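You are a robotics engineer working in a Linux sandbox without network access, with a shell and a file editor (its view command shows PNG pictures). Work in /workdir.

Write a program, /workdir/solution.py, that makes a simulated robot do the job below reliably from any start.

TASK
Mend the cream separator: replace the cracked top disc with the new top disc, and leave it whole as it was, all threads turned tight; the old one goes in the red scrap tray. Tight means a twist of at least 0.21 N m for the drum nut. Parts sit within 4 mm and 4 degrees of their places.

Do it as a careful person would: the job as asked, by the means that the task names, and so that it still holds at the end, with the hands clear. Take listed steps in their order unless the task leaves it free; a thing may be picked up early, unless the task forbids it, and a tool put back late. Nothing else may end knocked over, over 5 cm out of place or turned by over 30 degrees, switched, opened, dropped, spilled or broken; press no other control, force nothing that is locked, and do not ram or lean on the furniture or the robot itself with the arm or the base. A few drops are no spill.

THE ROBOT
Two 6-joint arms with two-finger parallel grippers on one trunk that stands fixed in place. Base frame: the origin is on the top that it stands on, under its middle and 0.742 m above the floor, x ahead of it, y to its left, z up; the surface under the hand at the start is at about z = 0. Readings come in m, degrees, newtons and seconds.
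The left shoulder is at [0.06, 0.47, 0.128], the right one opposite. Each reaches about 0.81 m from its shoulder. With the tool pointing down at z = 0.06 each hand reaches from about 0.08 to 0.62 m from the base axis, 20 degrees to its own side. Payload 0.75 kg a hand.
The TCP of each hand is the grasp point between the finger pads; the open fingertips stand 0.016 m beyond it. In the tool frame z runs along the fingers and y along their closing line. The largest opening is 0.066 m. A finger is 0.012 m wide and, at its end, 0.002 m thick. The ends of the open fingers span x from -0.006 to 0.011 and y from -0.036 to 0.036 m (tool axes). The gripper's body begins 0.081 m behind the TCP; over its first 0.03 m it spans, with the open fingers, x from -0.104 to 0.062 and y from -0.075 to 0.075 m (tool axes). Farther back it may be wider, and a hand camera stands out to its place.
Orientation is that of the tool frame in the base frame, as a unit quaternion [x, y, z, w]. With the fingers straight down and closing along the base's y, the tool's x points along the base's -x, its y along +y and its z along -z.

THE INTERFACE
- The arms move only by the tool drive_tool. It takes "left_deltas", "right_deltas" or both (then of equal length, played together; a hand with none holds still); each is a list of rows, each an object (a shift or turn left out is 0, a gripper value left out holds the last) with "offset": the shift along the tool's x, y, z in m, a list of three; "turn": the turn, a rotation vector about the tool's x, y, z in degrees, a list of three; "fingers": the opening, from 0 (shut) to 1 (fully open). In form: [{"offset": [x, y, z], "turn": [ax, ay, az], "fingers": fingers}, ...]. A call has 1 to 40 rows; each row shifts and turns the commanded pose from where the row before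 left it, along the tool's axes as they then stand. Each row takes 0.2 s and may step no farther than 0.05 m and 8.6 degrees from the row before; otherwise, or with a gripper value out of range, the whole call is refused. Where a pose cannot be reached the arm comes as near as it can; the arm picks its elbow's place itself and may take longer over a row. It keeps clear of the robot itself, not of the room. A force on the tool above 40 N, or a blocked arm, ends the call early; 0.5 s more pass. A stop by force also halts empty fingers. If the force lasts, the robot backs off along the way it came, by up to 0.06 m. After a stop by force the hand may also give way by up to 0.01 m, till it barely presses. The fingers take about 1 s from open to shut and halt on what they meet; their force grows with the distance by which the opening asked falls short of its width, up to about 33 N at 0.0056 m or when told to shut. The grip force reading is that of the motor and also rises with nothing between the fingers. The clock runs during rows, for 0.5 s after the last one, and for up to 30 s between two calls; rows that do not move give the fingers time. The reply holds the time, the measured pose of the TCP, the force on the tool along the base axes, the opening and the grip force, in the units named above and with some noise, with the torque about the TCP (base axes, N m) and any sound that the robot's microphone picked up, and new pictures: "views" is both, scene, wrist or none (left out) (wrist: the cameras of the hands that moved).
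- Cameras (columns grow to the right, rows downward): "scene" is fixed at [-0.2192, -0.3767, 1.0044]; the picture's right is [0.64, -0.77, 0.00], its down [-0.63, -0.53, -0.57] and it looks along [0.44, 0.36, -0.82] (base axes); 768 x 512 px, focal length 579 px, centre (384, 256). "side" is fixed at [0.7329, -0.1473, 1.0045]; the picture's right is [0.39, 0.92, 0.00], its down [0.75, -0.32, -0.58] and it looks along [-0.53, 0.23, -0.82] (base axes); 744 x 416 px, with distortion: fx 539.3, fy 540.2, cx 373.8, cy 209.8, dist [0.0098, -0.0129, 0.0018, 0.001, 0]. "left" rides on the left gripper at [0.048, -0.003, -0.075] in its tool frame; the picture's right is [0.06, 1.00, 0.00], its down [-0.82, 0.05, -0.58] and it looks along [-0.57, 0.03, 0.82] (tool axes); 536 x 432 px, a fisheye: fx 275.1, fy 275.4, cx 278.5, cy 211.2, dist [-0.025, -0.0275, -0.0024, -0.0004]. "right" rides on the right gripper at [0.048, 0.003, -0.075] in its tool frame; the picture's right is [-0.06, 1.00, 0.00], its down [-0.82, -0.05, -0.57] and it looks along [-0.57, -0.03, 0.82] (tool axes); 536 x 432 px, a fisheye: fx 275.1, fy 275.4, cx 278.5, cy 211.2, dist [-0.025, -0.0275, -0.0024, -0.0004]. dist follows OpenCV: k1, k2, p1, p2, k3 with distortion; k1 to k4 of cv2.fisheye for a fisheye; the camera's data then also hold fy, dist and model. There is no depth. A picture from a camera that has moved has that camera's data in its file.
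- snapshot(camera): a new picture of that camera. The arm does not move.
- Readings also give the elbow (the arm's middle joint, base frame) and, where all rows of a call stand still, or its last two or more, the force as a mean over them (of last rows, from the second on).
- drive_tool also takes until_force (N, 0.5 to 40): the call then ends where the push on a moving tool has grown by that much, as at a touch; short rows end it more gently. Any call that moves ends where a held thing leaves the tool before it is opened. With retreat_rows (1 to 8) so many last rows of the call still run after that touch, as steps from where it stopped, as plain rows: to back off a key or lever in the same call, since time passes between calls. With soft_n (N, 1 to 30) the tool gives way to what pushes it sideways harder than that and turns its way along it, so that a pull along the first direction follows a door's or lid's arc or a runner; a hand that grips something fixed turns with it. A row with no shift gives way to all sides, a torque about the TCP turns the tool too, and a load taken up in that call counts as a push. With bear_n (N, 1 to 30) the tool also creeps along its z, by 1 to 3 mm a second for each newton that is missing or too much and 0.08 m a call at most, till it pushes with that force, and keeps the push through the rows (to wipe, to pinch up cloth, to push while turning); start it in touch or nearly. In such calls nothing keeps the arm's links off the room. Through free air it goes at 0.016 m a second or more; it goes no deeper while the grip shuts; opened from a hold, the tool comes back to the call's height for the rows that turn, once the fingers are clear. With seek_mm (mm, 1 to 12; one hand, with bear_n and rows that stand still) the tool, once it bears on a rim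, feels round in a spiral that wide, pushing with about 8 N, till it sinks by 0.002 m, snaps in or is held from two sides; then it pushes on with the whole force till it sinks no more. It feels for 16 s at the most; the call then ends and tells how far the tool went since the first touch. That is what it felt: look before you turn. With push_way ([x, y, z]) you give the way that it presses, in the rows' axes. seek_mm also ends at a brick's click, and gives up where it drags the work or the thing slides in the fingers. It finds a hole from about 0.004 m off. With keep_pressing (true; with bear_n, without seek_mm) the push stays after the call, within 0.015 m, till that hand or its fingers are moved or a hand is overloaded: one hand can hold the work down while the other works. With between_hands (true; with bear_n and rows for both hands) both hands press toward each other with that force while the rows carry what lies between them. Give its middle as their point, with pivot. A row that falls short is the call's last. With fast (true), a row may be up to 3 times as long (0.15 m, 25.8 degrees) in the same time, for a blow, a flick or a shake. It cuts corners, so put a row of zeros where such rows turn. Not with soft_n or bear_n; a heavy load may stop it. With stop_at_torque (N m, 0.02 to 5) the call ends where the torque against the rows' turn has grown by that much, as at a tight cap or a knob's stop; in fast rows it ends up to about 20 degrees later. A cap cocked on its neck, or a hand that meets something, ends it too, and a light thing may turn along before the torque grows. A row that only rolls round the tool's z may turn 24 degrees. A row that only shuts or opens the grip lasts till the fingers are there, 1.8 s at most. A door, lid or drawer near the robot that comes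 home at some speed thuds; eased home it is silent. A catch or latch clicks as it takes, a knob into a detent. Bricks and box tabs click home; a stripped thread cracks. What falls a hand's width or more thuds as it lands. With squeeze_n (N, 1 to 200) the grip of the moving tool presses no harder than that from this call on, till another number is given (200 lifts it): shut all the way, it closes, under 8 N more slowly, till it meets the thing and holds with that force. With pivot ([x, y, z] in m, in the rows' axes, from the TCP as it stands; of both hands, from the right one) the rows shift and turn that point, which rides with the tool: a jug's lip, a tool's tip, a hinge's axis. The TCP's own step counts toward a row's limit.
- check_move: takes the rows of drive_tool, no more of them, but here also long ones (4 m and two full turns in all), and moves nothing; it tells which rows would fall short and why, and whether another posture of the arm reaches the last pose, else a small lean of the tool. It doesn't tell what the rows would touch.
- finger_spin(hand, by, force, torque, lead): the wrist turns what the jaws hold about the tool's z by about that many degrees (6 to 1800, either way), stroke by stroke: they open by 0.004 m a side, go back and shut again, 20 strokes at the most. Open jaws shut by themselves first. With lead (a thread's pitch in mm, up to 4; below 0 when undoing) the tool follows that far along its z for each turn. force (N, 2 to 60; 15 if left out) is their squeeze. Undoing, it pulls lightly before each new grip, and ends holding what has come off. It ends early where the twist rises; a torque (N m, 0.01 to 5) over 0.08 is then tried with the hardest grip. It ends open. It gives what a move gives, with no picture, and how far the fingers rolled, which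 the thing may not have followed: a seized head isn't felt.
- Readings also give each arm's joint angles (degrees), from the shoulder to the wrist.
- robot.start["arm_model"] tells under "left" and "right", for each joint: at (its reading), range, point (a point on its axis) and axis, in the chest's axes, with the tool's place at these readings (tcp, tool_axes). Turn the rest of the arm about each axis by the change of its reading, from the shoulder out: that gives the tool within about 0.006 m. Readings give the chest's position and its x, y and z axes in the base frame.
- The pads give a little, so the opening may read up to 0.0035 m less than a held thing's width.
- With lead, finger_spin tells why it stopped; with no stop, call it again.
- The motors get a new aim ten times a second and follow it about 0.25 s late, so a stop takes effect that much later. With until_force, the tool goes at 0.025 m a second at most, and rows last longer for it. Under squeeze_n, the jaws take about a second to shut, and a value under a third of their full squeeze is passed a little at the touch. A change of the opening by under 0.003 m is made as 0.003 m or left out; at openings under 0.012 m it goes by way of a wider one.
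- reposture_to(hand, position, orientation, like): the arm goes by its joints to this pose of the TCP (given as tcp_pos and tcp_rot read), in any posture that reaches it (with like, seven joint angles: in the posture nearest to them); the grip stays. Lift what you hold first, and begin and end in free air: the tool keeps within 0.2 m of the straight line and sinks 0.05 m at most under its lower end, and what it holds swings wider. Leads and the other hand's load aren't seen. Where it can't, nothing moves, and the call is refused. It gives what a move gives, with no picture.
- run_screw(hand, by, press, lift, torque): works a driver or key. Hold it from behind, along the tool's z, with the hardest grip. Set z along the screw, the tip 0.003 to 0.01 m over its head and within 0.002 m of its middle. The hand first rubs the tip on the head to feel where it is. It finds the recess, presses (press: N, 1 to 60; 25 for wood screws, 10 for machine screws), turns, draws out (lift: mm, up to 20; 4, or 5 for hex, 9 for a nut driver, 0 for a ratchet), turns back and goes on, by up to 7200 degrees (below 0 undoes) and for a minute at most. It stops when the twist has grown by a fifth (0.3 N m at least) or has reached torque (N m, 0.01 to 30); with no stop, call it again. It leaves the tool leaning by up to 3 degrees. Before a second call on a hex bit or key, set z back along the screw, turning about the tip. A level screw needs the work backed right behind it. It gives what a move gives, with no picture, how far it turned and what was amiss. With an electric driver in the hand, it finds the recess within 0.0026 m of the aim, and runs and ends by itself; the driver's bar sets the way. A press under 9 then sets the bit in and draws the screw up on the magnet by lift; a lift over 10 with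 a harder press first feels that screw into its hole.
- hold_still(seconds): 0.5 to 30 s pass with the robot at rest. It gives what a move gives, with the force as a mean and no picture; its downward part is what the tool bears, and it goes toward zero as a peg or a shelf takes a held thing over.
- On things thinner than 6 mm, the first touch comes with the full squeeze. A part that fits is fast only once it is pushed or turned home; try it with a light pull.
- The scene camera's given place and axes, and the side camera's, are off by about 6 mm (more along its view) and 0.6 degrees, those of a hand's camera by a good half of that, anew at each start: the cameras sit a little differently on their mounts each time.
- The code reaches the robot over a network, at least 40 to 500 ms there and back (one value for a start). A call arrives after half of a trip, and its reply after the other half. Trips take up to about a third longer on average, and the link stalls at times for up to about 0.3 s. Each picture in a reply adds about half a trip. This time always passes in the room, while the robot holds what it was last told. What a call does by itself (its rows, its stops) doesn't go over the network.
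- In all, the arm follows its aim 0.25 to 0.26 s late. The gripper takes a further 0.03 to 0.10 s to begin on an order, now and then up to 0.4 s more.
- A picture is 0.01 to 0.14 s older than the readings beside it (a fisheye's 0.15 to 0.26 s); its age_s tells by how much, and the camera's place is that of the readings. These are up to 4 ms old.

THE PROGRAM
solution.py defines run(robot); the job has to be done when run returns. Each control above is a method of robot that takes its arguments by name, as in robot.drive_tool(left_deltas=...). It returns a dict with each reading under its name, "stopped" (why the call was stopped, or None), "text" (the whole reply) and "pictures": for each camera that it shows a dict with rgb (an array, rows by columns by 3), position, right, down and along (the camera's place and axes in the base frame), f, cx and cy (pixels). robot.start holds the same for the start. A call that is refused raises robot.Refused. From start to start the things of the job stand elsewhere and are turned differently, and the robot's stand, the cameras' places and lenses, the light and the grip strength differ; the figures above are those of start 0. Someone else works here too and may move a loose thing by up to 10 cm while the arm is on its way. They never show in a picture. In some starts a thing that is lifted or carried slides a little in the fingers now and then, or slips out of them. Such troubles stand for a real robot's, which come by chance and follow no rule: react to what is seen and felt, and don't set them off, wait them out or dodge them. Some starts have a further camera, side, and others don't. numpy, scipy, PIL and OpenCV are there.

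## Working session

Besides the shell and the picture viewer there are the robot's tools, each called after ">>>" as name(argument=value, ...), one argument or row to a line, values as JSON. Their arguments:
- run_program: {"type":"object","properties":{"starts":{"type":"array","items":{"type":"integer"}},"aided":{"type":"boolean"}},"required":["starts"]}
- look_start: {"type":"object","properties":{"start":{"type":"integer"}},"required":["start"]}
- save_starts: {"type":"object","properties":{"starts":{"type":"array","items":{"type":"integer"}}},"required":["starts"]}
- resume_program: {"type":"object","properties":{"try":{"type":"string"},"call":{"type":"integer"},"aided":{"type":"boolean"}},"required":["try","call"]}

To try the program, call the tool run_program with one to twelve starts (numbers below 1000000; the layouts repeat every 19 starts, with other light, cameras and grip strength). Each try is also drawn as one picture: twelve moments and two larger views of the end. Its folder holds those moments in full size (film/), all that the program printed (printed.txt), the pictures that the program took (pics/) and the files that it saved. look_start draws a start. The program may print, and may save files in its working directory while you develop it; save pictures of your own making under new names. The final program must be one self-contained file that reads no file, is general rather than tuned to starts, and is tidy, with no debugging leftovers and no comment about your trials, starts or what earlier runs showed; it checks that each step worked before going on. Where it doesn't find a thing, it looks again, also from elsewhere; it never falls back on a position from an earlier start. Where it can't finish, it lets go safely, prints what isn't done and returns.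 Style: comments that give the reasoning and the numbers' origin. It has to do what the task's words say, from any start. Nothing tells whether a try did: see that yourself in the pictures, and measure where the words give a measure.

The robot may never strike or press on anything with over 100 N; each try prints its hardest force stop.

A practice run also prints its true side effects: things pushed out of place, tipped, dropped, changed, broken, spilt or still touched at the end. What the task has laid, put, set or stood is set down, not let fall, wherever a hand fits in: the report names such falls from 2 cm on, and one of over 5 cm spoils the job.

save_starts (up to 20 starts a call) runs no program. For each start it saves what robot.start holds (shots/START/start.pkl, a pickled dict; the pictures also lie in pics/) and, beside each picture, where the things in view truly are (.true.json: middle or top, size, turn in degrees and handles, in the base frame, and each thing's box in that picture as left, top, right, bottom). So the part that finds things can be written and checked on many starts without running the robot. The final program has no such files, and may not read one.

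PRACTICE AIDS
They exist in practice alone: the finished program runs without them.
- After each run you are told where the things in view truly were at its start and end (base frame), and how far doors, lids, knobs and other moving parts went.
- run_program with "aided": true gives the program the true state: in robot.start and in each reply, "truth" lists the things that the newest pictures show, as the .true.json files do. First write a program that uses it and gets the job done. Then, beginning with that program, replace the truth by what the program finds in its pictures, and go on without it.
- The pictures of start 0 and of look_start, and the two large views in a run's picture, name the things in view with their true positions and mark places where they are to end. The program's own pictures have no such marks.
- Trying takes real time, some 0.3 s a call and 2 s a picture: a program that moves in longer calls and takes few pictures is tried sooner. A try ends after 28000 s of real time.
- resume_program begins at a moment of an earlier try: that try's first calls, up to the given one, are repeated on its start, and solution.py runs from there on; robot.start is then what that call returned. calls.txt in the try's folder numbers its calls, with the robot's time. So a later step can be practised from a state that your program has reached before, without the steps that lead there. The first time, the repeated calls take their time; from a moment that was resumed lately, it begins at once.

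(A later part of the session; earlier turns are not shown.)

```bash
cd /workdir; for s in 0 1 2 3 4 5 7 8; do echo "== $s"; grep -n "see hand" runs/016_start$s/log.txt | awk '{n=0; for(i=1;i<=NF;i++) if ($i ~ /\/z/) n++; if (n>1 || $4!="True") print}' | cut -c1-190; grep "see hand" runs/016_start$s/log.txt | grep -o "/z[0-9.]*" | tr -d '/z' | sort -n | tail -3 | tr '\n' ' '; echo; grep -o "stopped[^:]*: [a-z ]*" runs/016_start$s/log.txt | sed 's/row [0-9]*//' | sort | uniq -c; grep -o "\[['\"][A-Za-z].*" runs/016_start$s/log.txt | cut -c1-100 | sort | uniq -c | head; done
```

```text
== 0
22:      see hand True 37/0.58/n391/z1.9 59/0.87/n338/z2.4 base [298.8  -4.4  12.2] tilt 0.1 yaw -1.9 [err [-6.  1.  0.] tilt 0 yaw -90.0]
56:      see hand False -inf/0.00/n0/z0.0 base [298.9  -3.4  12.2] tilt 0.1 yaw -1.6 [err [-6.  2.  0.] tilt 0 yaw -90.0]
57:      see hand False -inf/0.00/n0/z0.0 new disc [ 126.7 -131.6    8.5] tilt 15.8 yaw -0.0 [err [-5. -6.  0.] tilt 16 yaw 156.0]
58:      see hand False -inf/0.00/n0/z0.0 tray [ 217.3 -307.5   11.8] tilt 0.0 yaw -89.9 [err [-3. -7. -0.] tilt 0 yaw -90.0]
64:      see hand False -inf/0.00/n0/z0.0 base [298.9  -3.4  12.2] tilt 0.1 yaw -1.6 [err [-6.  2.  0.] tilt 0 yaw -90.0]
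65:      see hand False -inf/0.00/n0/z0.0 new disc [ 126.7 -131.6    8.5] tilt 15.8 yaw -0.0 [err [-5. -6.  0.] tilt 16 yaw 156.0]
66:      see hand False -inf/0.00/n0/z0.0 tray [ 217.3 -307.5   11.8] tilt 0.0 yaw -89.9 [err [-3. -7. -0.] tilt 0 yaw -90.0]
126:      see hand False -inf/0.00/n0/z0.0 base [298.7  -4.5  12.1] tilt 0.1 yaw -0.9 [err [-6.  1.  0.] tilt 0 yaw -90.0]
127:      see hand False -inf/0.00/n0/z0.0 new disc [ 126.1 -131.6    8.5] tilt 15.8 yaw -0.0 [err [-5. -6.  0.] tilt 16 yaw 156.0]
128:      see hand False -inf/0.00/n0/z0.0 bowl [366.8 288.   11.7] tilt 0.2 yaw -0.0 [err [-6.  1. -1.] tilt 0 yaw -89.0]
129:      see hand False -inf/0.00/n3/z0.7 tray [ 216.7 -307.6   11.8] tilt 0.0 yaw -90.0 [err [-3. -8. -0.] tilt 0 yaw -90.0]
135:      see hand False -inf/0.00/n0/z0.0 base [298.7  -4.5  12.1] tilt 0.1 yaw -0.9 [err [-6.  1.  0.] tilt 0 yaw -90.0]
136:      see hand False -inf/0.00/n0/z0.0 new disc [ 126.1 -131.6    8.5] tilt 15.8 yaw -0.0 [err [-5. -6.  0.] tilt 16 yaw 156.0]
137:      see hand False -inf/0.00/n0/z0.0 bowl [366.8 288.   11.7] tilt 0.2 yaw -0.0 [err [-6.  1. -1.] tilt 0 yaw -89.0]
138:      see hand False -inf/0.00/n0/z0.0 tray [ 216.7 -307.6   11.8] tilt 0.0 yaw -90.0 [err [-3. -8. -0.] tilt 0 yaw -90.0]
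201:      see hand False 1/0.70/n6/z1.4 base [299.6  -3.2  12.1] tilt 0.1 yaw -0.8 [err [-5.  2.  0.] tilt 0 yaw -90.0]
203:      see hand False -inf/0.00/n0/z0.0 yellow spout [ 374.5 -302.5   12.7] tilt 0.1 yaw -120.0 [err [-5.  2.  0.] tilt 0 yaw -120.0]
205:      see hand False -inf/0.00/n0/z0.0 tray [ 216.8 -307.    11.8] tilt 0.0 yaw -90.1 [err [-3. -7. -0.] tilt 0 yaw -90.0]
211:      see hand False -inf/0.00/n0/z0.0 base [300.3  -3.7  12.2] tilt 0.1 yaw -0.9 [err [-5.  1.  0.] tilt 0 yaw -90.0]
213:      see hand False -inf/0.00/n0/z0.0 yellow spout [ 374.5 -302.3   12.7] tilt 0.1 yaw -119.9 [err [-5.  2.  0.] tilt 0 yaw -120.0]
214:      see hand False -inf/0.00/n3/z0.0 bowl [367.7 287.6  12. ] tilt 0.3 yaw -0.1 [err [-5.  1. -1.] tilt 0 yaw -89.0]
215:      see hand False -inf/0.00/n0/z0.0 tray [ 216.9 -307.    11.8] tilt 0.0 yaw -90.1 [err [-3. -7. -0.] tilt 0 yaw -90.0]
413:      see hand False -inf/0.00/n2/z1.8 new disc [ 127.5 -131.6    8.5] tilt 15.6 yaw -0.0 [err [-3. -5.  0.] tilt 16 yaw 156.0]
415:      see hand False -inf/0.00/n0/z0.0 yellow spout [ 374.7 -303.2   12.7] tilt 0.1 yaw -119.7 [err [-4.  1.  0.] tilt 0 yaw -120.0]
425:      see hand False -inf/0.00/n0/z0.0 blue spout [212.1 199.4  11.6] tilt 0.1 yaw 119.8 [err [-5.  1. -0.] tilt 0 yaw 116.0]
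426:      see hand False -inf/0.00/n0/z0.0 yellow spout [ 374.3 -303.2   12.8] tilt 0.1 yaw -119.5 [err [-5.  1.  0.] tilt 0 yaw -120.0]
427:      see hand False -inf/0.00/n0/z0.0 bowl [368.2 287.5  11.8] tilt 0.3 yaw -0.2 [err [-5.  1. -1.] tilt 0 yaw -89.0]
495:      see hand False 1/0.44/n11/z1.4 blue spout [212.3 199.7  11.6] tilt 0.1 yaw 119.8 [err [-5.  1. -0.] tilt 0 yaw 116.0]
498:      see hand False -inf/0.00/n0/z0.0 tray [ 217.2 -305.4   11.7] tilt 0.1 yaw -90.0 [err [-3. -5. -0.] tilt 0 yaw -90.0]
505:      see hand False -inf/0.00/n0/z0.0 new disc [ 127.4 -126.7    8.7] tilt 15.5 yaw -0.0 [err [-3. -1.  1.] tilt 16 yaw 156.0]
507:      see hand False -inf/0.00/n0/z0.0 blue spout [212.6 200.1  11.7] tilt 0.1 yaw 119.8 [err [-5.  2. -0.] tilt 0 yaw 116.0]
510:      see hand False -inf/0.00/n0/z0.0 tray [ 217.2 -305.2   11.7] tilt 0.1 yaw -90.0 [err [-3. -5. -0.] tilt 0 yaw -90.0]
521:      see hand True 20/0.63/n161/z0.9 20/0.63/n161/z0.6 hood [ 324.1 -153.3   12.5] tilt 0.2 yaw 0.1 [err [-3. -0.  0.] tilt 0 yaw -90.0]
572:      see hand True 17/0.61/n121/z1.3 22/0.75/n121/z2.0 tray [ 217.5 -300.5   11.5] tilt 0.1 yaw -89.9 [err [-3. -1. -1.] tilt 0 yaw -90.0]
668:      see hand True 38/0.65/n323/z0.8 38/0.65/n322/z0.7 base [301.2  -4.8  12.2] tilt 0.2 yaw -0.6 [err [-4.  0.  0.] tilt 0 yaw -90.0]
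685:      see hand True 20/0.63/n165/z0.7 20/0.62/n165/z0.7 hood [ 324.3 -153.    12.7] tilt 0.2 yaw 0.1 [err [-3.  0.  1.] tilt 0 yaw -90.0]
1070:      see hand False -6/0.17/n502/z0.6 -3/0.23/n480/z1.7 yellow spout [ 377.1 -304.    13.2] tilt 0.2 yaw -119.6 [err [  3. -54.   1.] tilt 0 yaw -119.0]
1189:      see hand True 23/0.62/n90/z1.4 23/0.62/n90/z1.3 base [301.5  -3.6  11.8] tilt 0.1 yaw -0.6 [err [-4.  1. -0.] tilt 0 yaw -90.0]
1210:      see hand True 25/0.64/n91/z0.8 25/0.64/n91/z0.8 base [301.4  -4.2  11.8] tilt 0.2 yaw -0.6 [err [-4. -0. -0.] tilt 0 yaw -90.0]
4.0 4.2 4.6 
      3 stopped in  (right hand): the force on the tool changed by as much as was asked
      1 stopped in  (right hand): the torque grew by the amount asked
      1 ["right hand out of reach, approached as far as the arm can: row 1 (row 1: the arm can't take that p
== 1
56:      see hand False -inf/0.00/n0/z0.0 base [303.8  -8.6  12. ] tilt 0.1 yaw -1.5 [err [-1. -4. -0.] tilt 0 yaw -90.0]
57:      see hand False -inf/0.00/n0/z0.0 new disc [ 233.6 -164.9   12. ] tilt 0.0 yaw -0.0 [err [-2. -3. -1.] tilt 0 yaw 148.0]
58:      see hand False -inf/0.00/n0/z0.0 tray [ 215.5 -298.8   12. ] tilt 0.0 yaw 89.4 [err [-5.  1. -0.] tilt 0 yaw -90.0]
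64:      see hand False -inf/0.00/n0/z0.0 base [303.8  -8.6  12. ] tilt 0.1 yaw -1.5 [err [-1. -4. -0.] tilt 0 yaw -90.0]
65:      see hand False -inf/0.00/n0/z0.0 new disc [ 233.6 -164.9   12. ] tilt 0.0 yaw -0.0 [err [-2. -3. -1.] tilt 0 yaw 148.0]
66:      see hand False -inf/0.00/n0/z0.0 tray [ 215.5 -298.8   12. ] tilt 0.0 yaw 89.4 [err [-5.  1. -0.] tilt 0 yaw -90.0]
127:      see hand False -inf/0.00/n1/z0.0 base [302.6  -8.   12. ] tilt 0.2 yaw -2.0 [err [-3. -3. -0.] tilt 0 yaw -90.0]
129:      see hand False -inf/0.00/n0/z0.0 bowl [367.5 294.4  12.2] tilt 0.2 yaw -0.1 [err [-3. -2. -0.] tilt 0 yaw -88.0]
130:      see hand False -inf/0.00/n0/z0.0 tray [ 213.2 -296.9   12. ] tilt 0.0 yaw 89.3 [err [-7.  3. -0.] tilt 0 yaw -90.0]
136:      see hand False -inf/0.00/n0/z0.0 base [301.8  -6.9  11.9] tilt 0.2 yaw -2.1 [err [-3. -2. -0.] tilt 0 yaw -90.0]
137:      see hand False -inf/0.00/n0/z0.0 new disc [ 231.2 -162.9   12. ] tilt 0.0 yaw -0.0 [err [-5. -1. -0.] tilt 0 yaw 148.0]
138:      see hand False -inf/0.00/n0/z0.0 bowl [367.5 294.4  12.2] tilt 0.2 yaw -0.1 [err [-3. -2. -0.] tilt 0 yaw -88.0]
139:      see hand False -inf/0.00/n0/z0.0 tray [ 213.2 -296.9   12. ] tilt 0.0 yaw 89.3 [err [-7.  3. -0.] tilt 0 yaw -90.0]
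200:      see hand False -inf/0.00/n0/z0.0 base [303.6  -7.5  11.9] tilt 0.2 yaw -1.9 [err [-2. -2. -0.] tilt 0 yaw -90.0]
201:      see hand False -inf/0.00/n0/z0.0 new disc [ 231.9 -163.7   12. ] tilt 0.0 yaw -0.0 [err [-4. -2. -0.] tilt 0 yaw 148.0]
202:      see hand False -inf/0.00/n0/z0.0 yellow spout [ 373.5 -297.1   12. ] tilt 0.1 yaw -120.1 [err [-3. -2. -0.] tilt 0 yaw -121.0]
204:      see hand False -inf/0.00/n0/z0.0 tray [ 213.9 -297.9   12. ] tilt 0.0 yaw 89.4 [err [-6.  2. -0.] tilt 0 yaw -90.0]
210:      see hand False -inf/0.00/n0/z0.0 base [303.4  -7.4  11.9] tilt 0.2 yaw -1.9 [err [-2. -2. -0.] tilt 0 yaw -90.0]
211:      see hand False -inf/0.00/n0/z0.0 new disc [ 231.8 -163.8   12.1] tilt 0.0 yaw -0.0 [err [-4. -2. -0.] tilt 0 yaw 148.0]
212:      see hand False -inf/0.00/n0/z0.0 yellow spout [ 373.4 -297.1   12. ] tilt 0.1 yaw -120.1 [err [-3. -2. -0.] tilt 0 yaw -121.0]
213:      see hand False 5/0.99/n8/z0.8 bowl [368.6 293.7  12.3] tilt 0.3 yaw -0.1 [err [-2. -2. -0.] tilt 0 yaw -88.0]
214:      see hand False -inf/0.00/n0/z0.0 tray [ 213.9 -297.9   12. ] tilt 0.0 yaw 89.4 [err [-6.  2. -0.] tilt 0 yaw -90.0]
262:      see hand True 57/0.64/n378/z1.8 57/0.64/n378/z1.8 base [303.2  -7.4  12. ] tilt 0.2 yaw -1.9 [err [-2. -2. -0.] tilt 0 yaw -90.0]
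276:      see hand True 58/0.65/n389/z1.7 58/0.65/n391/z1.6 base [303.2  -7.5  12. ] tilt 0.2 yaw -1.8 [err [-2. -2. -0.] tilt 0 yaw -90.0]
405:      see hand False -inf/0.00/n0/z0.0 blue spout [212.3 208.5  11.7] tilt 0.2 yaw 119.7 [err [-1. -1. -0.] tilt 0 yaw 120.0]
415:      see hand False 4/0.78/n10/z1.1 base [304.3  -7.9  12. ] tilt 0.1 yaw -1.7 [err [-1. -3. -0.] tilt 0 yaw -90.0]
417:      see hand False -inf/0.00/n0/z0.0 blue spout [212.4 208.1  11.6] tilt 0.2 yaw 119.7 [err [-1. -1. -0.] tilt 0 yaw 120.0]
419:      see hand False -inf/0.00/n0/z0.0 bowl [368.5 293.4  12. ] tilt 0.3 yaw 0.1 [err [-2. -3. -1.] tilt 0 yaw -88.0]
487:      see hand False 5/0.95/n9/z1.4 new disc [ 234.2 -164.8   12. ] tilt 0.1 yaw 0.0 [err [-2. -3. -1.] tilt 0 yaw 148.0]
488:      see hand False -inf/0.00/n0/z0.0 nut [ 324.7 -170.2   12.2] tilt 0.1 yaw -59.9 [err [-0. -3.  0.] tilt 0 yaw 63.0]
489:      see hand False -inf/0.00/n0/z0.0 blue spout [212.3 208.   11.7] tilt 0.2 yaw 119.8 [err [-1. -2. -0.] tilt 0 yaw 120.0]
490:      see hand False -inf/0.00/n0/z0.0 yellow spout [ 375.2 -297.6   12.6] tilt 0.1 yaw -120.3 [err [-0. -2.  0.] tilt 0 yaw -121.0]
492:      see hand False -inf/0.00/n0/z0.0 tray [ 216.4 -300.3   11.9] tilt 0.1 yaw 89.7 [err [-4. -0. -0.] tilt 0 yaw -90.0]
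499:      see hand False -inf/0.00/n0/z0.0 new disc [ 234.3 -164.6   12. ] tilt 0.1 yaw 0.0 [err [-2. -3. -1.] tilt 0 yaw 148.0]
500:      see hand False -inf/0.00/n0/z0.0 nut [ 324.7 -170.    12.2] tilt 0.1 yaw -59.9 [err [-0. -3.  0.] tilt 0 yaw 63.0]
504:      see hand False -inf/0.00/n0/z0.0 tray [ 216.5 -300.2   11.9] tilt 0.1 yaw 89.7 [err [-3. -0. -0.] tilt 0 yaw -90.0]
574:      see hand True 12/0.55/n119/z2.0 18/0.70/n115/z2.5 tray [ 221.6 -304.    11.6] tilt 0.1 yaw 90.0 [err [ 2. -4. -0.] tilt 0 yaw -90.0]
670:      see hand True 35/0.62/n335/z1.5 34/0.61/n332/z0.9 base [303.9  -6.9  12. ] tilt 0.1 yaw -1.4 [err [-1. -2. -0.] tilt 0 yaw -90.0]
1107:      see hand True -6/0.16/n337/z0.3 25/0.92/n267/z5.7 bowl [336.3 295.2  12. ] tilt 0.3 yaw 0.3 [err [29. -2. -1.] tilt 0 yaw -88.0]
1111:      see hand True -6/0.16/n320/z0.8 29/0.91/n259/z4.7 bowl [308.5 295.5  11.8] tilt 0.3 yaw 0.4 [err [ 1. -2. -1.] tilt 0 yaw -88.0]
4.8 5.7 6.3 
      1 stopped in  (right hand): the force on the tool changed by as much as was asked
      1 stopped in  (right hand): the torque grew by the amount asked
== 2
59:      see hand False -inf/0.00/n0/z0.0 base [355.9 -55.8  12.2] tilt 0.2 yaw 1.0 [err [ 1. -1.  0.] tilt 0 yaw -90.0]
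60:      see hand False -inf/0.00/n0/z0.0 new disc [ 179.8 -203.3    9. ] tilt 16.5 yaw 0.0 [err [-1. -1.  1.] tilt 16 yaw -79.0]
61:      see hand False -inf/0.00/n0/z0.0 tray [ 270.3 -351.7   11.8] tilt 0.0 yaw -90.7 [err [ 0. -2. -0.] tilt 0 yaw -90.0]
67:      see hand False -inf/0.00/n0/z0.0 base [355.9 -55.8  12.2] tilt 0.2 yaw 1.0 [err [ 1. -1.  0.] tilt 0 yaw -90.0]
68:      see hand False -inf/0.00/n0/z0.0 new disc [ 179.8 -203.3    9. ] tilt 16.5 yaw 0.0 [err [-1. -1.  1.] tilt 16 yaw -79.0]
69:      see hand False -inf/0.00/n0/z0.0 tray [ 270.3 -351.7   11.8] tilt 0.0 yaw -90.7 [err [ 0. -2. -0.] tilt 0 yaw -90.0]
125:      see hand True 65/0.63/n403/z3.9 64/0.64/n395/z3.9 base [354.7 -56.3  12.2] tilt 0.2 yaw 1.2 [err [-0. -1.  0.] tilt 0 yaw -90.0]
140:      see hand False -inf/0.00/n0/z0.0 new disc [ 179.7 -203.2    8.9] tilt 16.5 yaw 0.0 [err [-1. -1.  1.] tilt 16 yaw -79.0]
142:      see hand False -inf/0.00/n0/z0.0 tray [ 270.7 -351.8   11.8] tilt 0.0 yaw -90.7 [err [ 1. -2. -0.] tilt 0 yaw -90.0]
148:      see hand False -inf/0.00/n0/z0.0 base [356.8 -55.4  12.2] tilt 0.2 yaw 1.2 [err [ 2. -0.  0.] tilt 0 yaw -90.0]
149:      see hand False -inf/0.00/n0/z0.0 new disc [ 180.4 -203.3    9. ] tilt 16.5 yaw 0.0 [err [-0. -1.  1.] tilt 16 yaw -79.0]
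150:      see hand False -inf/0.00/n0/z0.0 bowl [ 436.8 -355.7   13.2] tilt 0.1 yaw 0.0 [err [ 2. -1.  1.] tilt 0 yaw -91.0]
151:      see hand False -inf/0.00/n0/z0.0 tray [ 270.7 -351.8   11.8] tilt 0.0 yaw -90.7 [err [ 1. -2. -0.] tilt 0 yaw -90.0]
181:      see hand True 78/0.57/n747/z2.3 76/0.58/n748/z3.0 base [356.8 -53.6  12.2] tilt 0.1 yaw 1.2 [err [2. 2. 0.] tilt 0 yaw -90.0]
184:      see hand True 78/0.57/n761/z2.2 80/0.58/n759/z1.9 base [356.6 -53.5  12.2] tilt 0.1 yaw 1.2 [err [2. 2. 0.] tilt 0 yaw -90.0]
190:      see hand True 67/0.55/n733/z2.6 68/0.55/n733/z2.2 base [356.7 -53.3  12.3] tilt 0.1 yaw 1.2 [err [2. 2. 0.] tilt 0 yaw -90.0]
203:      see hand True 51/0.53/n649/z2.1 51/0.54/n648/z1.9 base [356.7 -53.   12.3] tilt 0.1 yaw 1.2 [err [2. 2. 0.] tilt 0 yaw -90.0]
227:      see hand False -inf/0.00/n0/z0.0 new disc [ 182.  -202.6    9.1] tilt 16.5 yaw 0.0 [err [ 1. -1.  1.] tilt 16 yaw -79.0]
229:      see hand False -inf/0.00/n0/z0.0 bowl [ 437.8 -355.8   12.9] tilt 0.1 yaw -0.1 [err [ 3. -1.  0.] tilt 0 yaw -91.0]
236:      see hand False -inf/0.00/n0/z0.0 base [355.3 -53.1  12.3] tilt 0.1 yaw 1.4 [err [0. 2. 0.] tilt 0 yaw -90.0]
237:      see hand False -inf/0.00/n3/z1.2 new disc [ 181.9 -202.9    9.1] tilt 16.5 yaw 0.0 [err [ 1. -1.  1.] tilt 16 yaw -79.0]
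239:      see hand False -inf/0.00/n0/z0.0 bowl [ 437.9 -355.8   12.8] tilt 0.1 yaw -0.1 [err [ 3. -1.  0.] tilt 0 yaw -91.0]
240:      see hand False -inf/0.00/n0/z0.0 tray [ 271.9 -351.2   11.7] tilt 0.0 yaw -90.8 [err [ 2. -1. -0.] tilt 0 yaw -90.0]
469:      see hand False -inf/0.00/n0/z0.0 blue spout [269.5 212.8  11.7] tilt 0.1 yaw 89.4 [err [-3.  1. -0.] tilt 0 yaw 90.0]
471:      see hand False -inf/0.00/n0/z0.0 bowl [ 437.7 -355.3   13. ] tilt 0.1 yaw -0.1 [err [3. 1. 0.] tilt 0 yaw -91.0]
479:      see hand False -inf/0.00/n5/z1.7 new disc [ 181.8 -203.     9.2] tilt 16.8 yaw 0.0 [err [ 1. -1.  1.] tilt 16 yaw -79.0]
480:      see hand False -inf/0.00/n0/z0.0 blue spout [269.3 212.5  11.6] tilt 0.2 yaw 89.4 [err [-3.  1. -0.] tilt 0 yaw 90.0]
481:      see hand False -inf/0.00/n0/z0.0 yellow spout [428.9 252.2  12.1] tilt 0.3 yaw -121.8 [err [-2.  1. -0.] tilt 0 yaw -119.0]
482:      see hand False -inf/0.00/n0/z0.0 bowl [ 437.5 -355.4   13.2] tilt 0.1 yaw -0.1 [err [2. 1. 1.] tilt 0 yaw -91.0]
553:      see hand False -inf/0.00/n0/z0.0 new disc [ 181.7 -202.9    9.2] tilt 16.8 yaw 0.0 [err [ 1. -1.  1.] tilt 16 yaw -79.0]
554:      see hand False -inf/0.00/n0/z0.0 nut [ 270.9 -199.6   12.4] tilt 0.1 yaw -60.3 [err [ 2. -2.  0.] tilt 0 yaw 76.0]
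556:      see hand False -inf/0.00/n0/z0.0 yellow spout [428.8 252.5  12.1] tilt 0.3 yaw -121.8 [err [-2.  1. -0.] tilt 0 yaw -119.0]
558:      see hand False -inf/0.00/n0/z0.0 tray [ 271.9 -352.7   11.7] tilt 0.0 yaw -90.1 [err [ 2. -3. -0.] tilt 0 yaw -90.0]
565:      see hand False -inf/0.00/n0/z0.0 new disc [ 181.3 -202.9    9.1] tilt 16.8 yaw 0.0 [err [ 1. -1.  1.] tilt 16 yaw -79.0]
< truncated lines 125-229 >
...tilt 0.7 yaw -0.0 [err [-3. -3. -1.] tilt 0 yaw -153.0]
131:      see hand False -inf/0.00/n1/z0.0 bowl [ 432.3 -355.8   12.2] tilt 0.0 yaw -0.0 [err [-7. -4. -0.] tilt 0 yaw -91.0]
138:      see hand False 3/0.91/n6/z1.4 base [351.  -58.3  12.1] tilt 0.1 yaw 0.7 [err [-4. -3.  0.] tilt 0 yaw -90.0]
139:      see hand False -inf/0.00/n0/z0.0 new disc [ 198.2 -221.7   11.8] tilt 0.7 yaw -0.0 [err [-4. -3. -1.] tilt 0 yaw -153.0]
140:      see hand False -inf/0.00/n0/z0.0 bowl [ 431.9 -355.7   12.4] tilt 0.0 yaw 0.0 [err [-7. -4. -0.] tilt 0 yaw -91.0]
141:      see hand False -inf/0.00/n0/z0.0 tray [ 264.7 -356.1   11.8] tilt 0.1 yaw -89.7 [err [-5. -6. -0.] tilt 0 yaw -90.0]
206:      see hand False -inf/0.00/n0/z0.0 new disc [ 198.6 -221.9   11.8] tilt 0.7 yaw -0.0 [err [-3. -4. -1.] tilt 0 yaw -153.0]
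207:      see hand False -inf/0.00/n0/z0.0 yellow spout [296.7 252.6  12.1] tilt 0.1 yaw -119.5 [err [-2. -1. -0.] tilt 0 yaw -119.0]
209:      see hand False -inf/0.00/n4/z0.0 tray [ 264.5 -356.2   11.8] tilt 0.1 yaw -89.8 [err [-6. -6. -0.] tilt 0 yaw -90.0]
215:      see hand False -inf/0.00/n0/z0.0 base [350.1 -57.8  12.1] tilt 0.1 yaw 0.5 [err [-5. -3.  0.] tilt 0 yaw -90.0]
216:      see hand False -inf/0.00/n0/z0.0 new disc [ 198.1 -221.7   11.8] tilt 0.7 yaw -0.0 [err [-4. -4. -1.] tilt 0 yaw -153.0]
217:      see hand False -inf/0.00/n0/z0.0 yellow spout [296.3 252.7  12. ] tilt 0.1 yaw -119.6 [err [-2. -1. -0.] tilt 0 yaw -119.0]
218:      see hand False -inf/0.00/n0/z0.0 bowl [ 432.7 -356.1   12.3] tilt 0.1 yaw -0.0 [err [-6. -4. -0.] tilt 0 yaw -91.0]
219:      see hand False -inf/0.00/n0/z0.0 tray [ 264.5 -356.2   11.8] tilt 0.1 yaw -89.8 [err [-6. -6. -0.] tilt 0 yaw -90.0]
426:      see hand False -inf/0.00/n0/z0.0 yellow spout [296.1 253.6  12.1] tilt 0.1 yaw -119.6 [err [-3. -0. -0.] tilt 0 yaw -119.0]
427:      see hand False -inf/0.00/n0/z0.0 bowl [ 432.6 -356.    12.2] tilt 0.0 yaw -0.1 [err [-6. -4. -0.] tilt 0 yaw -91.0]
435:      see hand False -inf/0.00/n0/z0.0 new disc [ 196.5 -219.7   13.1] tilt 1.0 yaw -0.0 [err [-5. -2.  1.] tilt 0 yaw -153.0]
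436:      see hand False -inf/0.00/n0/z0.0 blue spout [421.9 138.   12.1] tilt 0.1 yaw 90.4 [err [-3. -2.  0.] tilt 0 yaw 90.0]
437:      see hand False -inf/0.00/n0/z0.0 yellow spout [296.  253.5  12.1] tilt 0.0 yaw -119.6 [err [-3. -0. -0.] tilt 0 yaw -119.0]
438:      see hand False -inf/0.00/n0/z0.0 bowl [ 432.5 -356.    12.4] tilt 0.1 yaw -0.1 [err [-6. -4. -0.] tilt 0 yaw -91.0]
511:      see hand False -inf/0.00/n0/z0.0 new disc [ 196.7 -219.7   13.1] tilt 1.1 yaw -0.0 [err [-5. -2.  1.] tilt 0 yaw -153.0]
512:      see hand False -inf/0.00/n0/z0.0 nut [ 285.9 -198.7   12.1] tilt 0.0 yaw -59.6 [err [-5. -3.  0.] tilt 0 yaw 34.0]
513:      see hand False -inf/0.00/n0/z0.0 blue spout [421.9 138.   12.1] tilt 0.1 yaw 90.4 [err [-3. -2.  0.] tilt 0 yaw 90.0]
516:      see hand False -inf/0.00/n0/z0.0 tray [ 264.3 -355.2   11.7] tilt 0.1 yaw -90.1 [err [-6. -5. -0.] tilt 0 yaw -90.0]
523:      see hand False -inf/0.00/n0/z0.0 new disc [ 196.2 -219.7   13.2] tilt 1.1 yaw -0.0 [err [-5. -2.  1.] tilt 0 yaw -153.0]
524:      see hand False -inf/0.00/n0/z0.0 nut [ 285.4 -198.7   12.2] tilt 0.0 yaw -59.6 [err [-6. -3.  0.] tilt 0 yaw 34.0]
525:      see hand False -inf/0.00/n0/z0.0 blue spout [421.5 138.   12.1] tilt 0.1 yaw 90.4 [err [-4. -2.  0.] tilt 0 yaw 90.0]
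526:      see hand False -inf/0.00/n0/z0.0 yellow spout [296.  253.5  12.1] tilt 0.0 yaw -119.6 [err [-3. -0. -0.] tilt 0 yaw -119.0]
528:      see hand False -inf/0.00/n0/z0.0 tray [ 264.2 -355.1   11.7] tilt 0.1 yaw -90.1 [err [-6. -5. -0.] tilt 0 yaw -90.0]
596:      see hand True 22/0.64/n293/z2.0 23/0.64/n294/z1.5 tray [ 265.  -353.8   11.6] tilt 0.1 yaw -90.1 [err [-5. -4. -0.] tilt 0 yaw -90.0]
1091:      see hand False -inf/0.00/n0/z0.0 tray [ 265.3 -353.3   11.6] tilt 0.1 yaw -90.2 [err [-5. -3. -0.] tilt 0 yaw -90.0]
1097:      see hand False -inf/0.00/n1/z0.0 base [350.8 -54.9  12.3] tilt 0.0 yaw 0.8 [err [-4. -1.  0.] tilt 0 yaw -90.0]
1098:      see hand False -inf/0.00/n0/z0.0 bowl [ 433.9 -354.9   12.2] tilt 0.1 yaw -0.0 [err [-5. -3. -0.] tilt 0 yaw -91.0]
1099:      see hand False -inf/0.00/n0/z0.0 tray [ 265.3 -353.3   11.6] tilt 0.1 yaw -90.2 [err [-5. -3. -0.] tilt 0 yaw -90.0]
1160:      see hand False -inf/0.00/n0/z0.0 tray [ 265.4 -353.4   11.6] tilt 0.1 yaw -90.2 [err [-5. -3. -0.] tilt 0 yaw -90.0]
1166:      see hand False -inf/0.00/n0/z0.0 base [350.7 -54.9  12.4] tilt 0.0 yaw 0.8 [err [-4. -1.  0.] tilt 0 yaw -90.0]
1167:      see hand False -inf/0.00/n0/z0.0 bowl [ 434.1 -355.    12.3] tilt 0.0 yaw -0.0 [err [-5. -3. -0.] tilt 0 yaw -91.0]
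1168:      see hand False -inf/0.00/n0/z0.0 tray [ 265.4 -353.4   11.6] tilt 0.1 yaw -90.2 [err [-5. -3. -0.] tilt 0 yaw -90.0]
3.1 3.7 4.0 
      2 stopped in  (right hand): the force on the tool changed by as much as was asked
      1 stopped in  (right hand): the torque grew by the amount asked
== 7
55:      see hand False -inf/0.00/n1/z0.0 base [353.7  39.8  12. ] tilt 0.1 yaw -1.0 [err [-1. -5. -0.] tilt 0 yaw -90.0]
56:      see hand False -inf/0.00/n0/z0.0 new disc [226.7  43.5  12.1] tilt 0.0 yaw 0.0 [err [-2. -5. -0.] tilt 0 yaw 121.0]
57:      see hand False -inf/0.00/n0/z0.0 tray [ 266.  -252.2   11.9] tilt 0.0 yaw -90.3 [err [-4. -2. -0.] tilt 0 yaw -90.0]
63:      see hand False -inf/0.00/n2/z1.8 base [353.7  39.8  12. ] tilt 0.1 yaw -1.0 [err [-1. -5. -0.] tilt 0 yaw -90.0]
64:      see hand False -inf/0.00/n0/z0.0 new disc [226.7  43.5  12.1] tilt 0.0 yaw 0.0 [err [-2. -5. -0.] tilt 0 yaw 121.0]
65:      see hand False -inf/0.00/n0/z0.0 tray [ 266.  -252.2   11.9] tilt 0.0 yaw -90.3 [err [-4. -2. -0.] tilt 0 yaw -90.0]
130:      see hand False -inf/0.00/n6/z0.0 new disc [227.1  48.   12.1] tilt 0.0 yaw -0.0 [err [-2. -0. -0.] tilt 0 yaw 121.0]
138:      see hand False -inf/0.00/n0/z0.0 base [352.9  43.7  12. ] tilt 0.1 yaw -1.2 [err [-2. -1.  0.] tilt 0 yaw -90.0]
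141:      see hand False -inf/0.00/n0/z0.0 tray [ 266.8 -247.5   11.9] tilt 0.0 yaw -90.5 [err [-3.  3. -0.] tilt 0 yaw -90.0]
169:      see hand True 76/0.58/n748/z2.4 80/0.67/n747/z2.6 base [353.5  40.5  12. ] tilt 0.2 yaw -1.2 [err [-2. -5.  0.] tilt 0 yaw -90.0]
175:      see hand True 61/0.62/n706/z3.3 65/0.63/n706/z2.5 base [354.5  39.5  12. ] tilt 0.2 yaw -1.2 [err [-1. -6. -0.] tilt 0 yaw -90.0]
183:      see hand True 38/0.52/n610/z2.8 38/0.57/n612/z2.6 base [354.4  39.2  12. ] tilt 0.2 yaw -1.2 [err [-1. -6.  0.] tilt 0 yaw -90.0]
192:      see hand True 22/0.52/n224/z2.6 23/0.53/n226/z2.6 base [355.   40.1  12. ] tilt 0.2 yaw -1.2 [err [-0. -5.  0.] tilt 0 yaw -90.0]
206:      see hand False -inf/0.00/n3/z0.0 base [355.2  39.4  12. ] tilt 0.2 yaw -1.1 [err [ 0. -6. -0.] tilt 0 yaw -90.0]
207:      see hand False -inf/0.00/n0/z0.0 new disc [228.7  47.3  12.1] tilt 0.0 yaw -0.0 [err [-0. -1. -0.] tilt 0 yaw 121.0]
208:      see hand False -inf/0.00/n0/z0.0 yellow spout [264.3 238.8  11.8] tilt 0.2 yaw -120.4 [err [-2. -2. -1.] tilt 0 yaw -120.0]
209:      see hand False -inf/0.00/n0/z0.0 bowl [414.5 343.8  12.6] tilt 0.3 yaw -0.6 [err [-3. -0.  0.] tilt 0 yaw -89.0]
210:      see hand False -inf/0.00/n0/z0.0 tray [ 267.6 -247.9   11.9] tilt 0.0 yaw -90.5 [err [-2.  2. -0.] tilt 0 yaw -90.0]
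216:      see hand False -inf/0.00/n0/z0.0 base [355.2  39.4  12. ] tilt 0.2 yaw -1.1 [err [ 0. -6. -0.] tilt 0 yaw -90.0]
217:      see hand False -inf/0.00/n0/z0.0 new disc [228.7  47.3  12.1] tilt 0.0 yaw -0.0 [err [-0. -1. -0.] tilt 0 yaw 121.0]
218:      see hand False -inf/0.00/n0/z0.0 yellow spout [264.3 238.8  11.8] tilt 0.2 yaw -120.4 [err [-2. -2. -1.] tilt 0 yaw -120.0]
219:      see hand False -inf/0.00/n0/z0.0 bowl [414.5 343.8  12.6] tilt 0.3 yaw -0.6 [err [-3. -0.  0.] tilt 0 yaw -89.0]
220:      see hand False -inf/0.00/n0/z0.0 tray [ 267.6 -247.9   11.9] tilt 0.0 yaw -90.5 [err [-2.  2. -0.] tilt 0 yaw -90.0]
439:      see hand False -inf/0.00/n0/z0.0 new disc [228.8  46.9  12.1] tilt 0.0 yaw -0.0 [err [-0. -1. -0.] tilt 0 yaw 121.0]
440:      see hand False -inf/0.00/n0/z0.0 blue spout [ 426.4 -242.4   12.1] tilt 0.2 yaw 120.7 [err [-4. -4.  0.] tilt 0 yaw 122.0]
443:      see hand False -inf/0.00/n0/z0.0 tray [ 268.1 -248.2   11.9] tilt 0.0 yaw -90.5 [err [-2.  2. -0.] tilt 0 yaw -90.0]
449:      see hand False -inf/0.00/n0/z0.0 base [357.   42.5  11.9] tilt 0.3 yaw -1.1 [err [ 2. -3. -0.] tilt 0 yaw -90.0]
450:      see hand False -inf/0.00/n0/z0.0 new disc [228.9  46.9  12.1] tilt 0.0 yaw -0.0 [err [-0. -1. -0.] tilt 0 yaw 121.0]
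451:      see hand False -inf/0.00/n0/z0.0 blue spout [ 426.4 -242.5   12.1] tilt 0.2 yaw 120.7 [err [-4. -4.  0.] tilt 0 yaw 122.0]
454:      see hand False -inf/0.00/n0/z0.0 tray [ 268.  -248.1   11.9] tilt 0.0 yaw -90.5 [err [-2.  2. -0.] tilt 0 yaw -90.0]
523:      see hand False -inf/0.00/n0/z0.0 nut [268.4 375.3  12.2] tilt 0.3 yaw -60.3 [err [-2. -2.  0.] tilt 0 yaw 93.0]
524:      see hand False -inf/0.00/n0/z0.0 blue spout [ 426.7 -242.6   12. ] tilt 0.3 yaw 120.7 [err [-4. -5. -0.] tilt 0 yaw 122.0]
527:      see hand False 2/0.43/n11/z0.6 tray [ 268.5 -248.7   11.9] tilt 0.0 yaw -90.4 [err [-2.  1. -0.] tilt 0 yaw -90.0]
535:      see hand False -inf/0.00/n0/z0.0 nut [268.5 375.2  12.2] tilt 0.3 yaw -60.3 [err [-1. -2.  0.] tilt 0 yaw 93.0]
536:      see hand False -inf/0.00/n0/z0.0 blue spout [ 426.8 -242.7   12. ] tilt 0.3 yaw 120.8 [err [-4. -5. -0.] tilt 0 yaw 122.0]
537:      see hand False 3/0.86/n8/z1.5 yellow spout [265.1 238.4  11.7] tilt 0.4 yaw -120.2 [err [-1. -2. -1.] tilt 0 yaw -120.0]
539:      see hand False -inf/0.00/n0/z0.0 tray [ 268.5 -248.7   11.9] tilt 0.0 yaw -90.4 [err [-1.  1. -0.] tilt 0 yaw -90.0]
840:      see hand True -0/0.32/n96/z2.7 25/0.87/n86/z1.2 nut [356.3  46.9 158.5] tilt 2.2 yaw 80.1 [err [ 1. -2. -0.] tilt 2 yaw -100.0]
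4.5 5.2 6.2 
      2 stopped in  (left hand): the force on the tool changed by as much as was asked
      1 stopped in  (left hand): the torque grew by the amount asked
== 8
62:      see hand False -inf/0.00/n0/z0.0 new disc [ 184.5 -132.2    9.4] tilt 16.8 yaw 0.0 [err [ 3. -2.  1.] tilt 17 yaw 25.0]
70:      see hand False -inf/0.00/n0/z0.0 new disc [ 184.3 -131.4    9.6] tilt 16.8 yaw 0.0 [err [ 3. -2.  1.] tilt 17 yaw 25.0]
71:      see hand False -inf/0.00/n0/z0.0 tray [ 272.5 -252.3   11.8] tilt 0.1 yaw -90.2 [err [ 3. -2. -0.] tilt 0 yaw -90.0]
131:      see hand False -inf/0.00/n0/z0.0 new disc [ 184.6 -132.     9.6] tilt 16.8 yaw 0.0 [err [ 3. -2.  1.] tilt 17 yaw 25.0]
133:      see hand False -inf/0.00/n0/z0.0 tray [ 272.9 -252.9   11.8] tilt 0.1 yaw -90.2 [err [ 3. -3. -0.] tilt 0 yaw -90.0]
139:      see hand False -inf/0.00/n0/z0.0 base [359.6  43.7  12.2] tilt 0.1 yaw -1.2 [err [ 5. -1.  0.] tilt 0 yaw -90.0]
140:      see hand False -inf/0.00/n0/z0.0 new disc [ 184.8 -132.1    9.6] tilt 16.8 yaw 0.0 [err [ 3. -2.  1.] tilt 17 yaw 25.0]
142:      see hand False -inf/0.00/n0/z0.0 tray [ 273.1 -253.    11.8] tilt 0.1 yaw -90.2 [err [ 3. -3. -0.] tilt 0 yaw -90.0]
168:      see hand True 77/0.56/n711/z2.3 79/0.56/n711/z1.7 base [360.8  43.2  12.2] tilt 0.1 yaw -1.3 [err [ 6. -2.  0.] tilt 0 yaw -90.0]
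173:      see hand True 74/0.54/n714/z1.9 75/0.54/n714/z1.8 base [360.8  43.4  12.2] tilt 0.1 yaw -1.4 [err [ 6. -2.  0.] tilt 0 yaw -90.0]
180:      see hand True 61/0.52/n688/z1.7 63/0.69/n673/z3.3 base [360.6  43.6  12.2] tilt 0.1 yaw -1.4 [err [ 6. -1.  0.] tilt 0 yaw -90.0]
204:      see hand False -inf/0.00/n0/z0.0 new disc [ 185.2 -132.7    9.7] tilt 16.8 yaw 0.0 [err [ 3. -3.  1.] tilt 17 yaw 25.0]
207:      see hand False -inf/0.00/n0/z0.0 tray [ 273.4 -253.5   11.8] tilt 0.1 yaw -90.2 [err [ 3. -3. -0.] tilt 0 yaw -90.0]
214:      see hand False -inf/0.00/n0/z0.0 new disc [ 185.2 -132.8    9.7] tilt 16.8 yaw 0.0 [err [ 3. -3.  1.] tilt 17 yaw 25.0]
215:      see hand False -inf/0.00/n0/z0.0 yellow spout [432.2 257.9  12. ] tilt 0.0 yaw -90.1 [err [ 5. -1. -1.] tilt 0 yaw -90.0]
216:      see hand False -inf/0.00/n0/z0.0 bowl [279.4 345.3  12. ] tilt 0.1 yaw -0.4 [err [ 6. -2. -1.] tilt 0 yaw -89.0]
217:      see hand False -inf/0.00/n0/z0.0 tray [ 273.4 -253.6   11.8] tilt 0.1 yaw -90.2 [err [ 3. -4. -0.] tilt 0 yaw -90.0]
418:      see hand False -inf/0.00/n0/z0.0 base [360.5  43.4  12.2] tilt 0.1 yaw -1.4 [err [ 5. -1.  0.] tilt 0 yaw -90.0]
419:      see hand False -inf/0.00/n0/z0.0 new disc [ 185.1 -132.7    9.7] tilt 16.8 yaw 0.0 [err [ 3. -3.  1.] tilt 17 yaw 25.0]
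423:      see hand False -inf/0.00/n0/z0.0 tray [ 273.6 -253.5   11.8] tilt 0.1 yaw -90.2 [err [ 4. -4. -0.] tilt 0 yaw -90.0]
429:      see hand False -inf/0.00/n0/z0.0 base [360.9  43.6  12.2] tilt 0.1 yaw -1.4 [err [ 6. -1.  0.] tilt 0 yaw -90.0]
430:      see hand False -inf/0.00/n0/z0.0 new disc [ 185.5 -132.7    9.8] tilt 16.8 yaw 0.0 [err [ 4. -3.  2.] tilt 17 yaw 25.0]
431:      see hand False -inf/0.00/n0/z0.0 blue spout [270.5 178.2  11.9] tilt 0.2 yaw 148.5 [err [ 7. -1. -0.] tilt 0 yaw 154.0]
434:      see hand False -inf/0.00/n0/z0.0 tray [ 273.7 -253.5   11.8] tilt 0.1 yaw -90.2 [err [ 4. -3. -0.] tilt 0 yaw -90.0]
498:      see hand False -inf/0.00/n0/z0.0 nut [446.3 372.9  11.9] tilt 0.1 yaw -0.1 [err [ 5. -2. -0.] tilt 0 yaw 141.0]
499:      see hand False -inf/0.00/n0/z0.0 blue spout [269.3 177.4  11.9] tilt 0.2 yaw 148.3 [err [ 6. -2. -0.] tilt 0 yaw 154.0]
500:      see hand False -inf/0.00/n0/z0.0 yellow spout [431.6 256.5  12.1] tilt 0.1 yaw -90.3 [err [ 5. -3. -0.] tilt 0 yaw -90.0]
501:      see hand False -inf/0.00/n0/z0.0 bowl [278.9 345.1  12.2] tilt 0.1 yaw -0.6 [err [ 6. -2. -0.] tilt 0 yaw -89.0]
509:      see hand False -inf/0.00/n5/z1.0 new disc [ 185.2 -133.     9.4] tilt 16.5 yaw 0.0 [err [ 4. -3.  1.] tilt 17 yaw 25.0]
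510:      see hand False -inf/0.00/n0/z0.0 nut [446.8 373.5  12. ] tilt 0.1 yaw -0.1 [err [ 6. -1. -0.] tilt 0 yaw 141.0]
511:      see hand False -inf/0.00/n0/z0.0 blue spout [270.1 177.8  11.9] tilt 0.3 yaw 148.4 [err [ 7. -2. -0.] tilt 0 yaw 154.0]
512:      see hand False -inf/0.00/n0/z0.0 yellow spout [432.3 257.1  12.1] tilt 0.1 yaw -90.2 [err [ 5. -2. -0.] tilt 0 yaw -90.0]
513:      see hand False -inf/0.00/n0/z0.0 bowl [279.4 345.5  12.1] tilt 0.1 yaw -0.5 [err [ 6. -2. -0.] tilt 0 yaw -89.0]
602:      see hand True 25/0.54/n296/z1.8 34/0.58/n303/z2.6 tray [ 278.8 -246.3   11.6] tilt 0.1 yaw -90.6 [err [ 9.  4. -0.] tilt 0 yaw -90.0]
1137:      see hand True 24/0.63/n98/z1.1 24/0.63/n98/z1.0 base [359.7  43.   12.4] tilt 0.1 yaw -1.6 [err [ 4. -3.  0.] tilt 0 yaw -90.0]
1143:      see hand True 26/0.63/n104/z0.5 26/0.62/n107/z0.3 base [359.7  42.9  12.4] tilt 0.1 yaw -1.6 [err [ 4. -3.  0.] tilt 0 yaw -90.0]
2.9 3.2 3.3 
      2 stopped in  (left hand): the force on the tool changed by as much as was asked
      1 stopped in  (left hand): the torque grew by the amount asked
```

```bash
cd /workdir; wc -l src/*.py; tail -5 src/g_job.py; grep -n "def " src/g_job.py
```

```text
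  152 src/a_geometry.py
  292 src/b_sight.py
   73 src/c_parts.py
  204 src/d_arm.py
  182 src/e_scene.py
  119 src/f_plan.py
  356 src/g_job.py
 1378 total
        self.scene.survey()


def run(robot):
    Job(robot).work()
16:    def __init__(self, robot):
23:    def travel(self, arm, target):
27:        def above(T):
37:    def go_home(self, arm):
43:    def look(self, arm, aim=None):
60:    def align(self, arm, aim, target, within, height):
74:    def reach(self, arm, part, grip):
92:    def shut(self, arm, part):
97:    def take_up(self, arm, part):
103:    def lift(self, arm, part, home):
118:    def pick(self, arm, part, grip):
125:    def bring(self, arm, part, onto, goal):
127:        def tool(height):
144:    def put(self, arm, part, onto, goal):
154:    def let_go(self, arm, part, onto, goal):
165:    def fetch(self, part, onto):
180:    def park(self, arm):
186:    def transfer(self, part, onto):
190:    def take_off(self, part):
199:    def rolled(self, arm, place, roll):
203:    def grip_nut(self, arm, roll):
213:    def stroke(self, arm, angle, step, **stops):
223:    def nut_height(self):
226:    def leave_on_thread(self, arm):
231:    def nut_arm(self):
238:    def unscrew(self):
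248:    def comes_off(self, arm):
262:    def set_on_thread(self):
275:    def screw_down(self):
291:    def prepare(self):
309:    def recover(self):
325:    def steps(self):
337:    def work(self):
355:def run(robot):
```

```bash
cd /workdir; sed -n '176,206p' runs/016_start2/log.txt | cut -c1-170; ls runs/016_start2/ov | sed -n '30,44p' | tr '\n' ' '
```

```text
          == 85 reach left blue spout 
            == 85 go_home right
    86 118s l 2 d [0 0 0] [0 0 0]  0.30303030303030304 -> [440.2 311.5 193.2] F [0.7, -0.2, -2.2] T [0.04, -0.03, 0.02] op 20.5 0.0 j 5.8  
            == 86 travel left 
    87 120s l 12 d [ -21.7 -319.7    2.9] [ 1.6 -4.1 -9.4]   -> [364.    0.1 198.3] F [-4.0, 4.1, -2.3] T [-0.07, -0.04, -0.01] op 20.5 0.0 j 50.7  
      see hand True 78/0.57/n747/z2.3 76/0.58/n748/z3.0 base [356.8 -53.6  12.2] tilt 0.1 yaw 1.2 [err [2. 2. 0.] tilt 0 yaw -90.0]
         blue spout [356.2 -53.6  82. ] tilt 0.2 yaw 109.8 [err [-1.  1.  0.] tilt 0 yaw 113.0]
    89 122s l 2 d [3.4 0.6 9. ] [-0.3  1.3 -0.8]   -> [365.3  -0.6 192.7] F [-1.1, 1.4, 0.2] T [0.02, -0.07, -0.04] op 20.5 0.1 j 51.4  
      see hand True 78/0.57/n761/z2.2 80/0.58/n759/z1.9 base [356.6 -53.5  12.2] tilt 0.1 yaw 1.2 [err [2. 2. 0.] tilt 0 yaw -90.0]
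         blue spout [356.  -53.6  82.1] tilt 0.2 yaw 109.8 [err [-1.  1.  0.] tilt 0 yaw 113.0]
            == 90 align left blue spout   
    91 124s l 4 d [14.4  2.2 42.1] [-0.1  0.7  0.3]   -> [364.3  -0.5 143.3] F [1.3, -1.9, 1.3] T [0.11, 0.01, -0.01] op 20.5 0.0 j 52.6  
    92 125s l 2 d [-0.7  0.  -5.4] [ 0.5 -0.6  0.2]   -> [363.9  -0.2 139. ] F [2.3, -5.8, 0.5] T [0.08, 0.07, 0.0] op 20.5 0.0 j 52.6  
    93 126s l 2 d [-2.2 -0.3 -9.4] [ 0.6 -0.6 -0.1]   -> [363.    0.6 144.2] F [1.9, -3.3, -0.6] T [0.04, -0.01, 0.01] op 20.5 0.1 j 52.6  
      see hand True 67/0.55/n733/z2.6 68/0.55/n733/z2.2 base [356.7 -53.3  12.3] tilt 0.1 yaw 1.2 [err [2. 2. 0.] tilt 0 yaw -90.0]
         blue spout [356.1 -53.3  82.1] tilt 0.2 yaw 109.9 [err [-1.  2.  0.] tilt 0 yaw 113.0]
         miss [-0.   0.5  4.6] 0.6 deg True
    95 129s l 7 d [ 5.8  1.  20.3] [ 0.3 -0.2 -0.3] {'until_force': 10}  -> [362.7   1.1 125.9] F [3.3, -5.2, 1.0] T [0.05, 0.1, 0.02] op 20.5 0.1 j 53.4  
    96 130s l 2 d [-0.1 -0.4  2.7] [-0.1 -0.1 -0.1] {'until_force': 10}  -> [363.2   1.4 125.6] F [1.4, -1.8, 1.1] T [0.06, 0.08, 0.02] op 20.5 0.1 j 53.5  
    97 131s l 2 d [ 0.3 -0.8  2.3] [0. 0. 0.] {'until_force': 10}  -> [363.6   0.6 126. ] F [0.2, -0.7, -0.2] T [0.07, 0.03, 0.0] op 20.5 0.1 j 53.5  
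    98 132s l 2 d [ 0.9 -0.   2.6] [-0.1  0.1  0. ] {'until_force': 10}  -> [364.3  -1.  126.5] F [1.9, -2.7, 0.9] T [0.06, 0.07, 0.05] op 20.5 0.0 j 53.6  
    99 133s l 2 d [1.9 1.5 2.7] [-0.6  0.5  0.2] {'until_force': 10}  -> [363.8  -1.  126. ] F [0.8, -0.4, 0.3] T [-0.05, -0.01, -0.02] op 20.5 0.0 j 53.7  
    100 134s l 2 d [1.3 1.5 2.4] [-0.5  0.5  0.2] {'until_force': 10}  -> [363.5  -0.1 124.9] F [0.9, -1.8, 0.0] T [-0.1, -0.04, -0.02] op 20.5 0.1 j 53.7  
    101 135s l 2 d [0.6 0.6 1.5] [-0.3  0.3  0.2] {'until_force': 10}  -> [362.6   3.  123.8] F [-2.5, 3.3, -1.1] T [-0.08, -0.06, -0.03] op 20.5 0.0 j 52.8  
         lower left 0.5
            == 101 align left blue spout   
    102 136s l 2 d [-1.2 -2.3 -0. ] [ 0.7 -0.4 -0. ]   -> [363.6   0.2 123.8] F [0.5, -1.9, 0.9] T [0.07, 0.0, 0.02] op 20.5 0.1 j 52.8  
      see hand True 51/0.53/n649/z2.1 51/0.54/n648/z1.9 base [356.7 -53.   12.3] tilt 0.1 yaw 1.2 [err [2. 2. 0.] tilt 0 yaw -90.0]
         blue spout [356.1 -53.1  82.1] tilt 0.2 yaw 109.9 [err [-1.  2.  0.] tilt 0 yaw 113.0]
         miss [-0.3  1.2 -1.6] 0.9 deg True
          == 103 shut left blue spout
0115_left.jpg 0121_left.jpg 0123_scene.jpg 0123_side.jpg 0127_right.jpg 0130_right.jpg 0135_right.jpg 0138_right.jpg 0144_right.jpg 0147_right.jpg 0154_right.jpg 0157_right.jpg 0160_right.jpg 0163_right.jpg 0166_right.jpg 
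```

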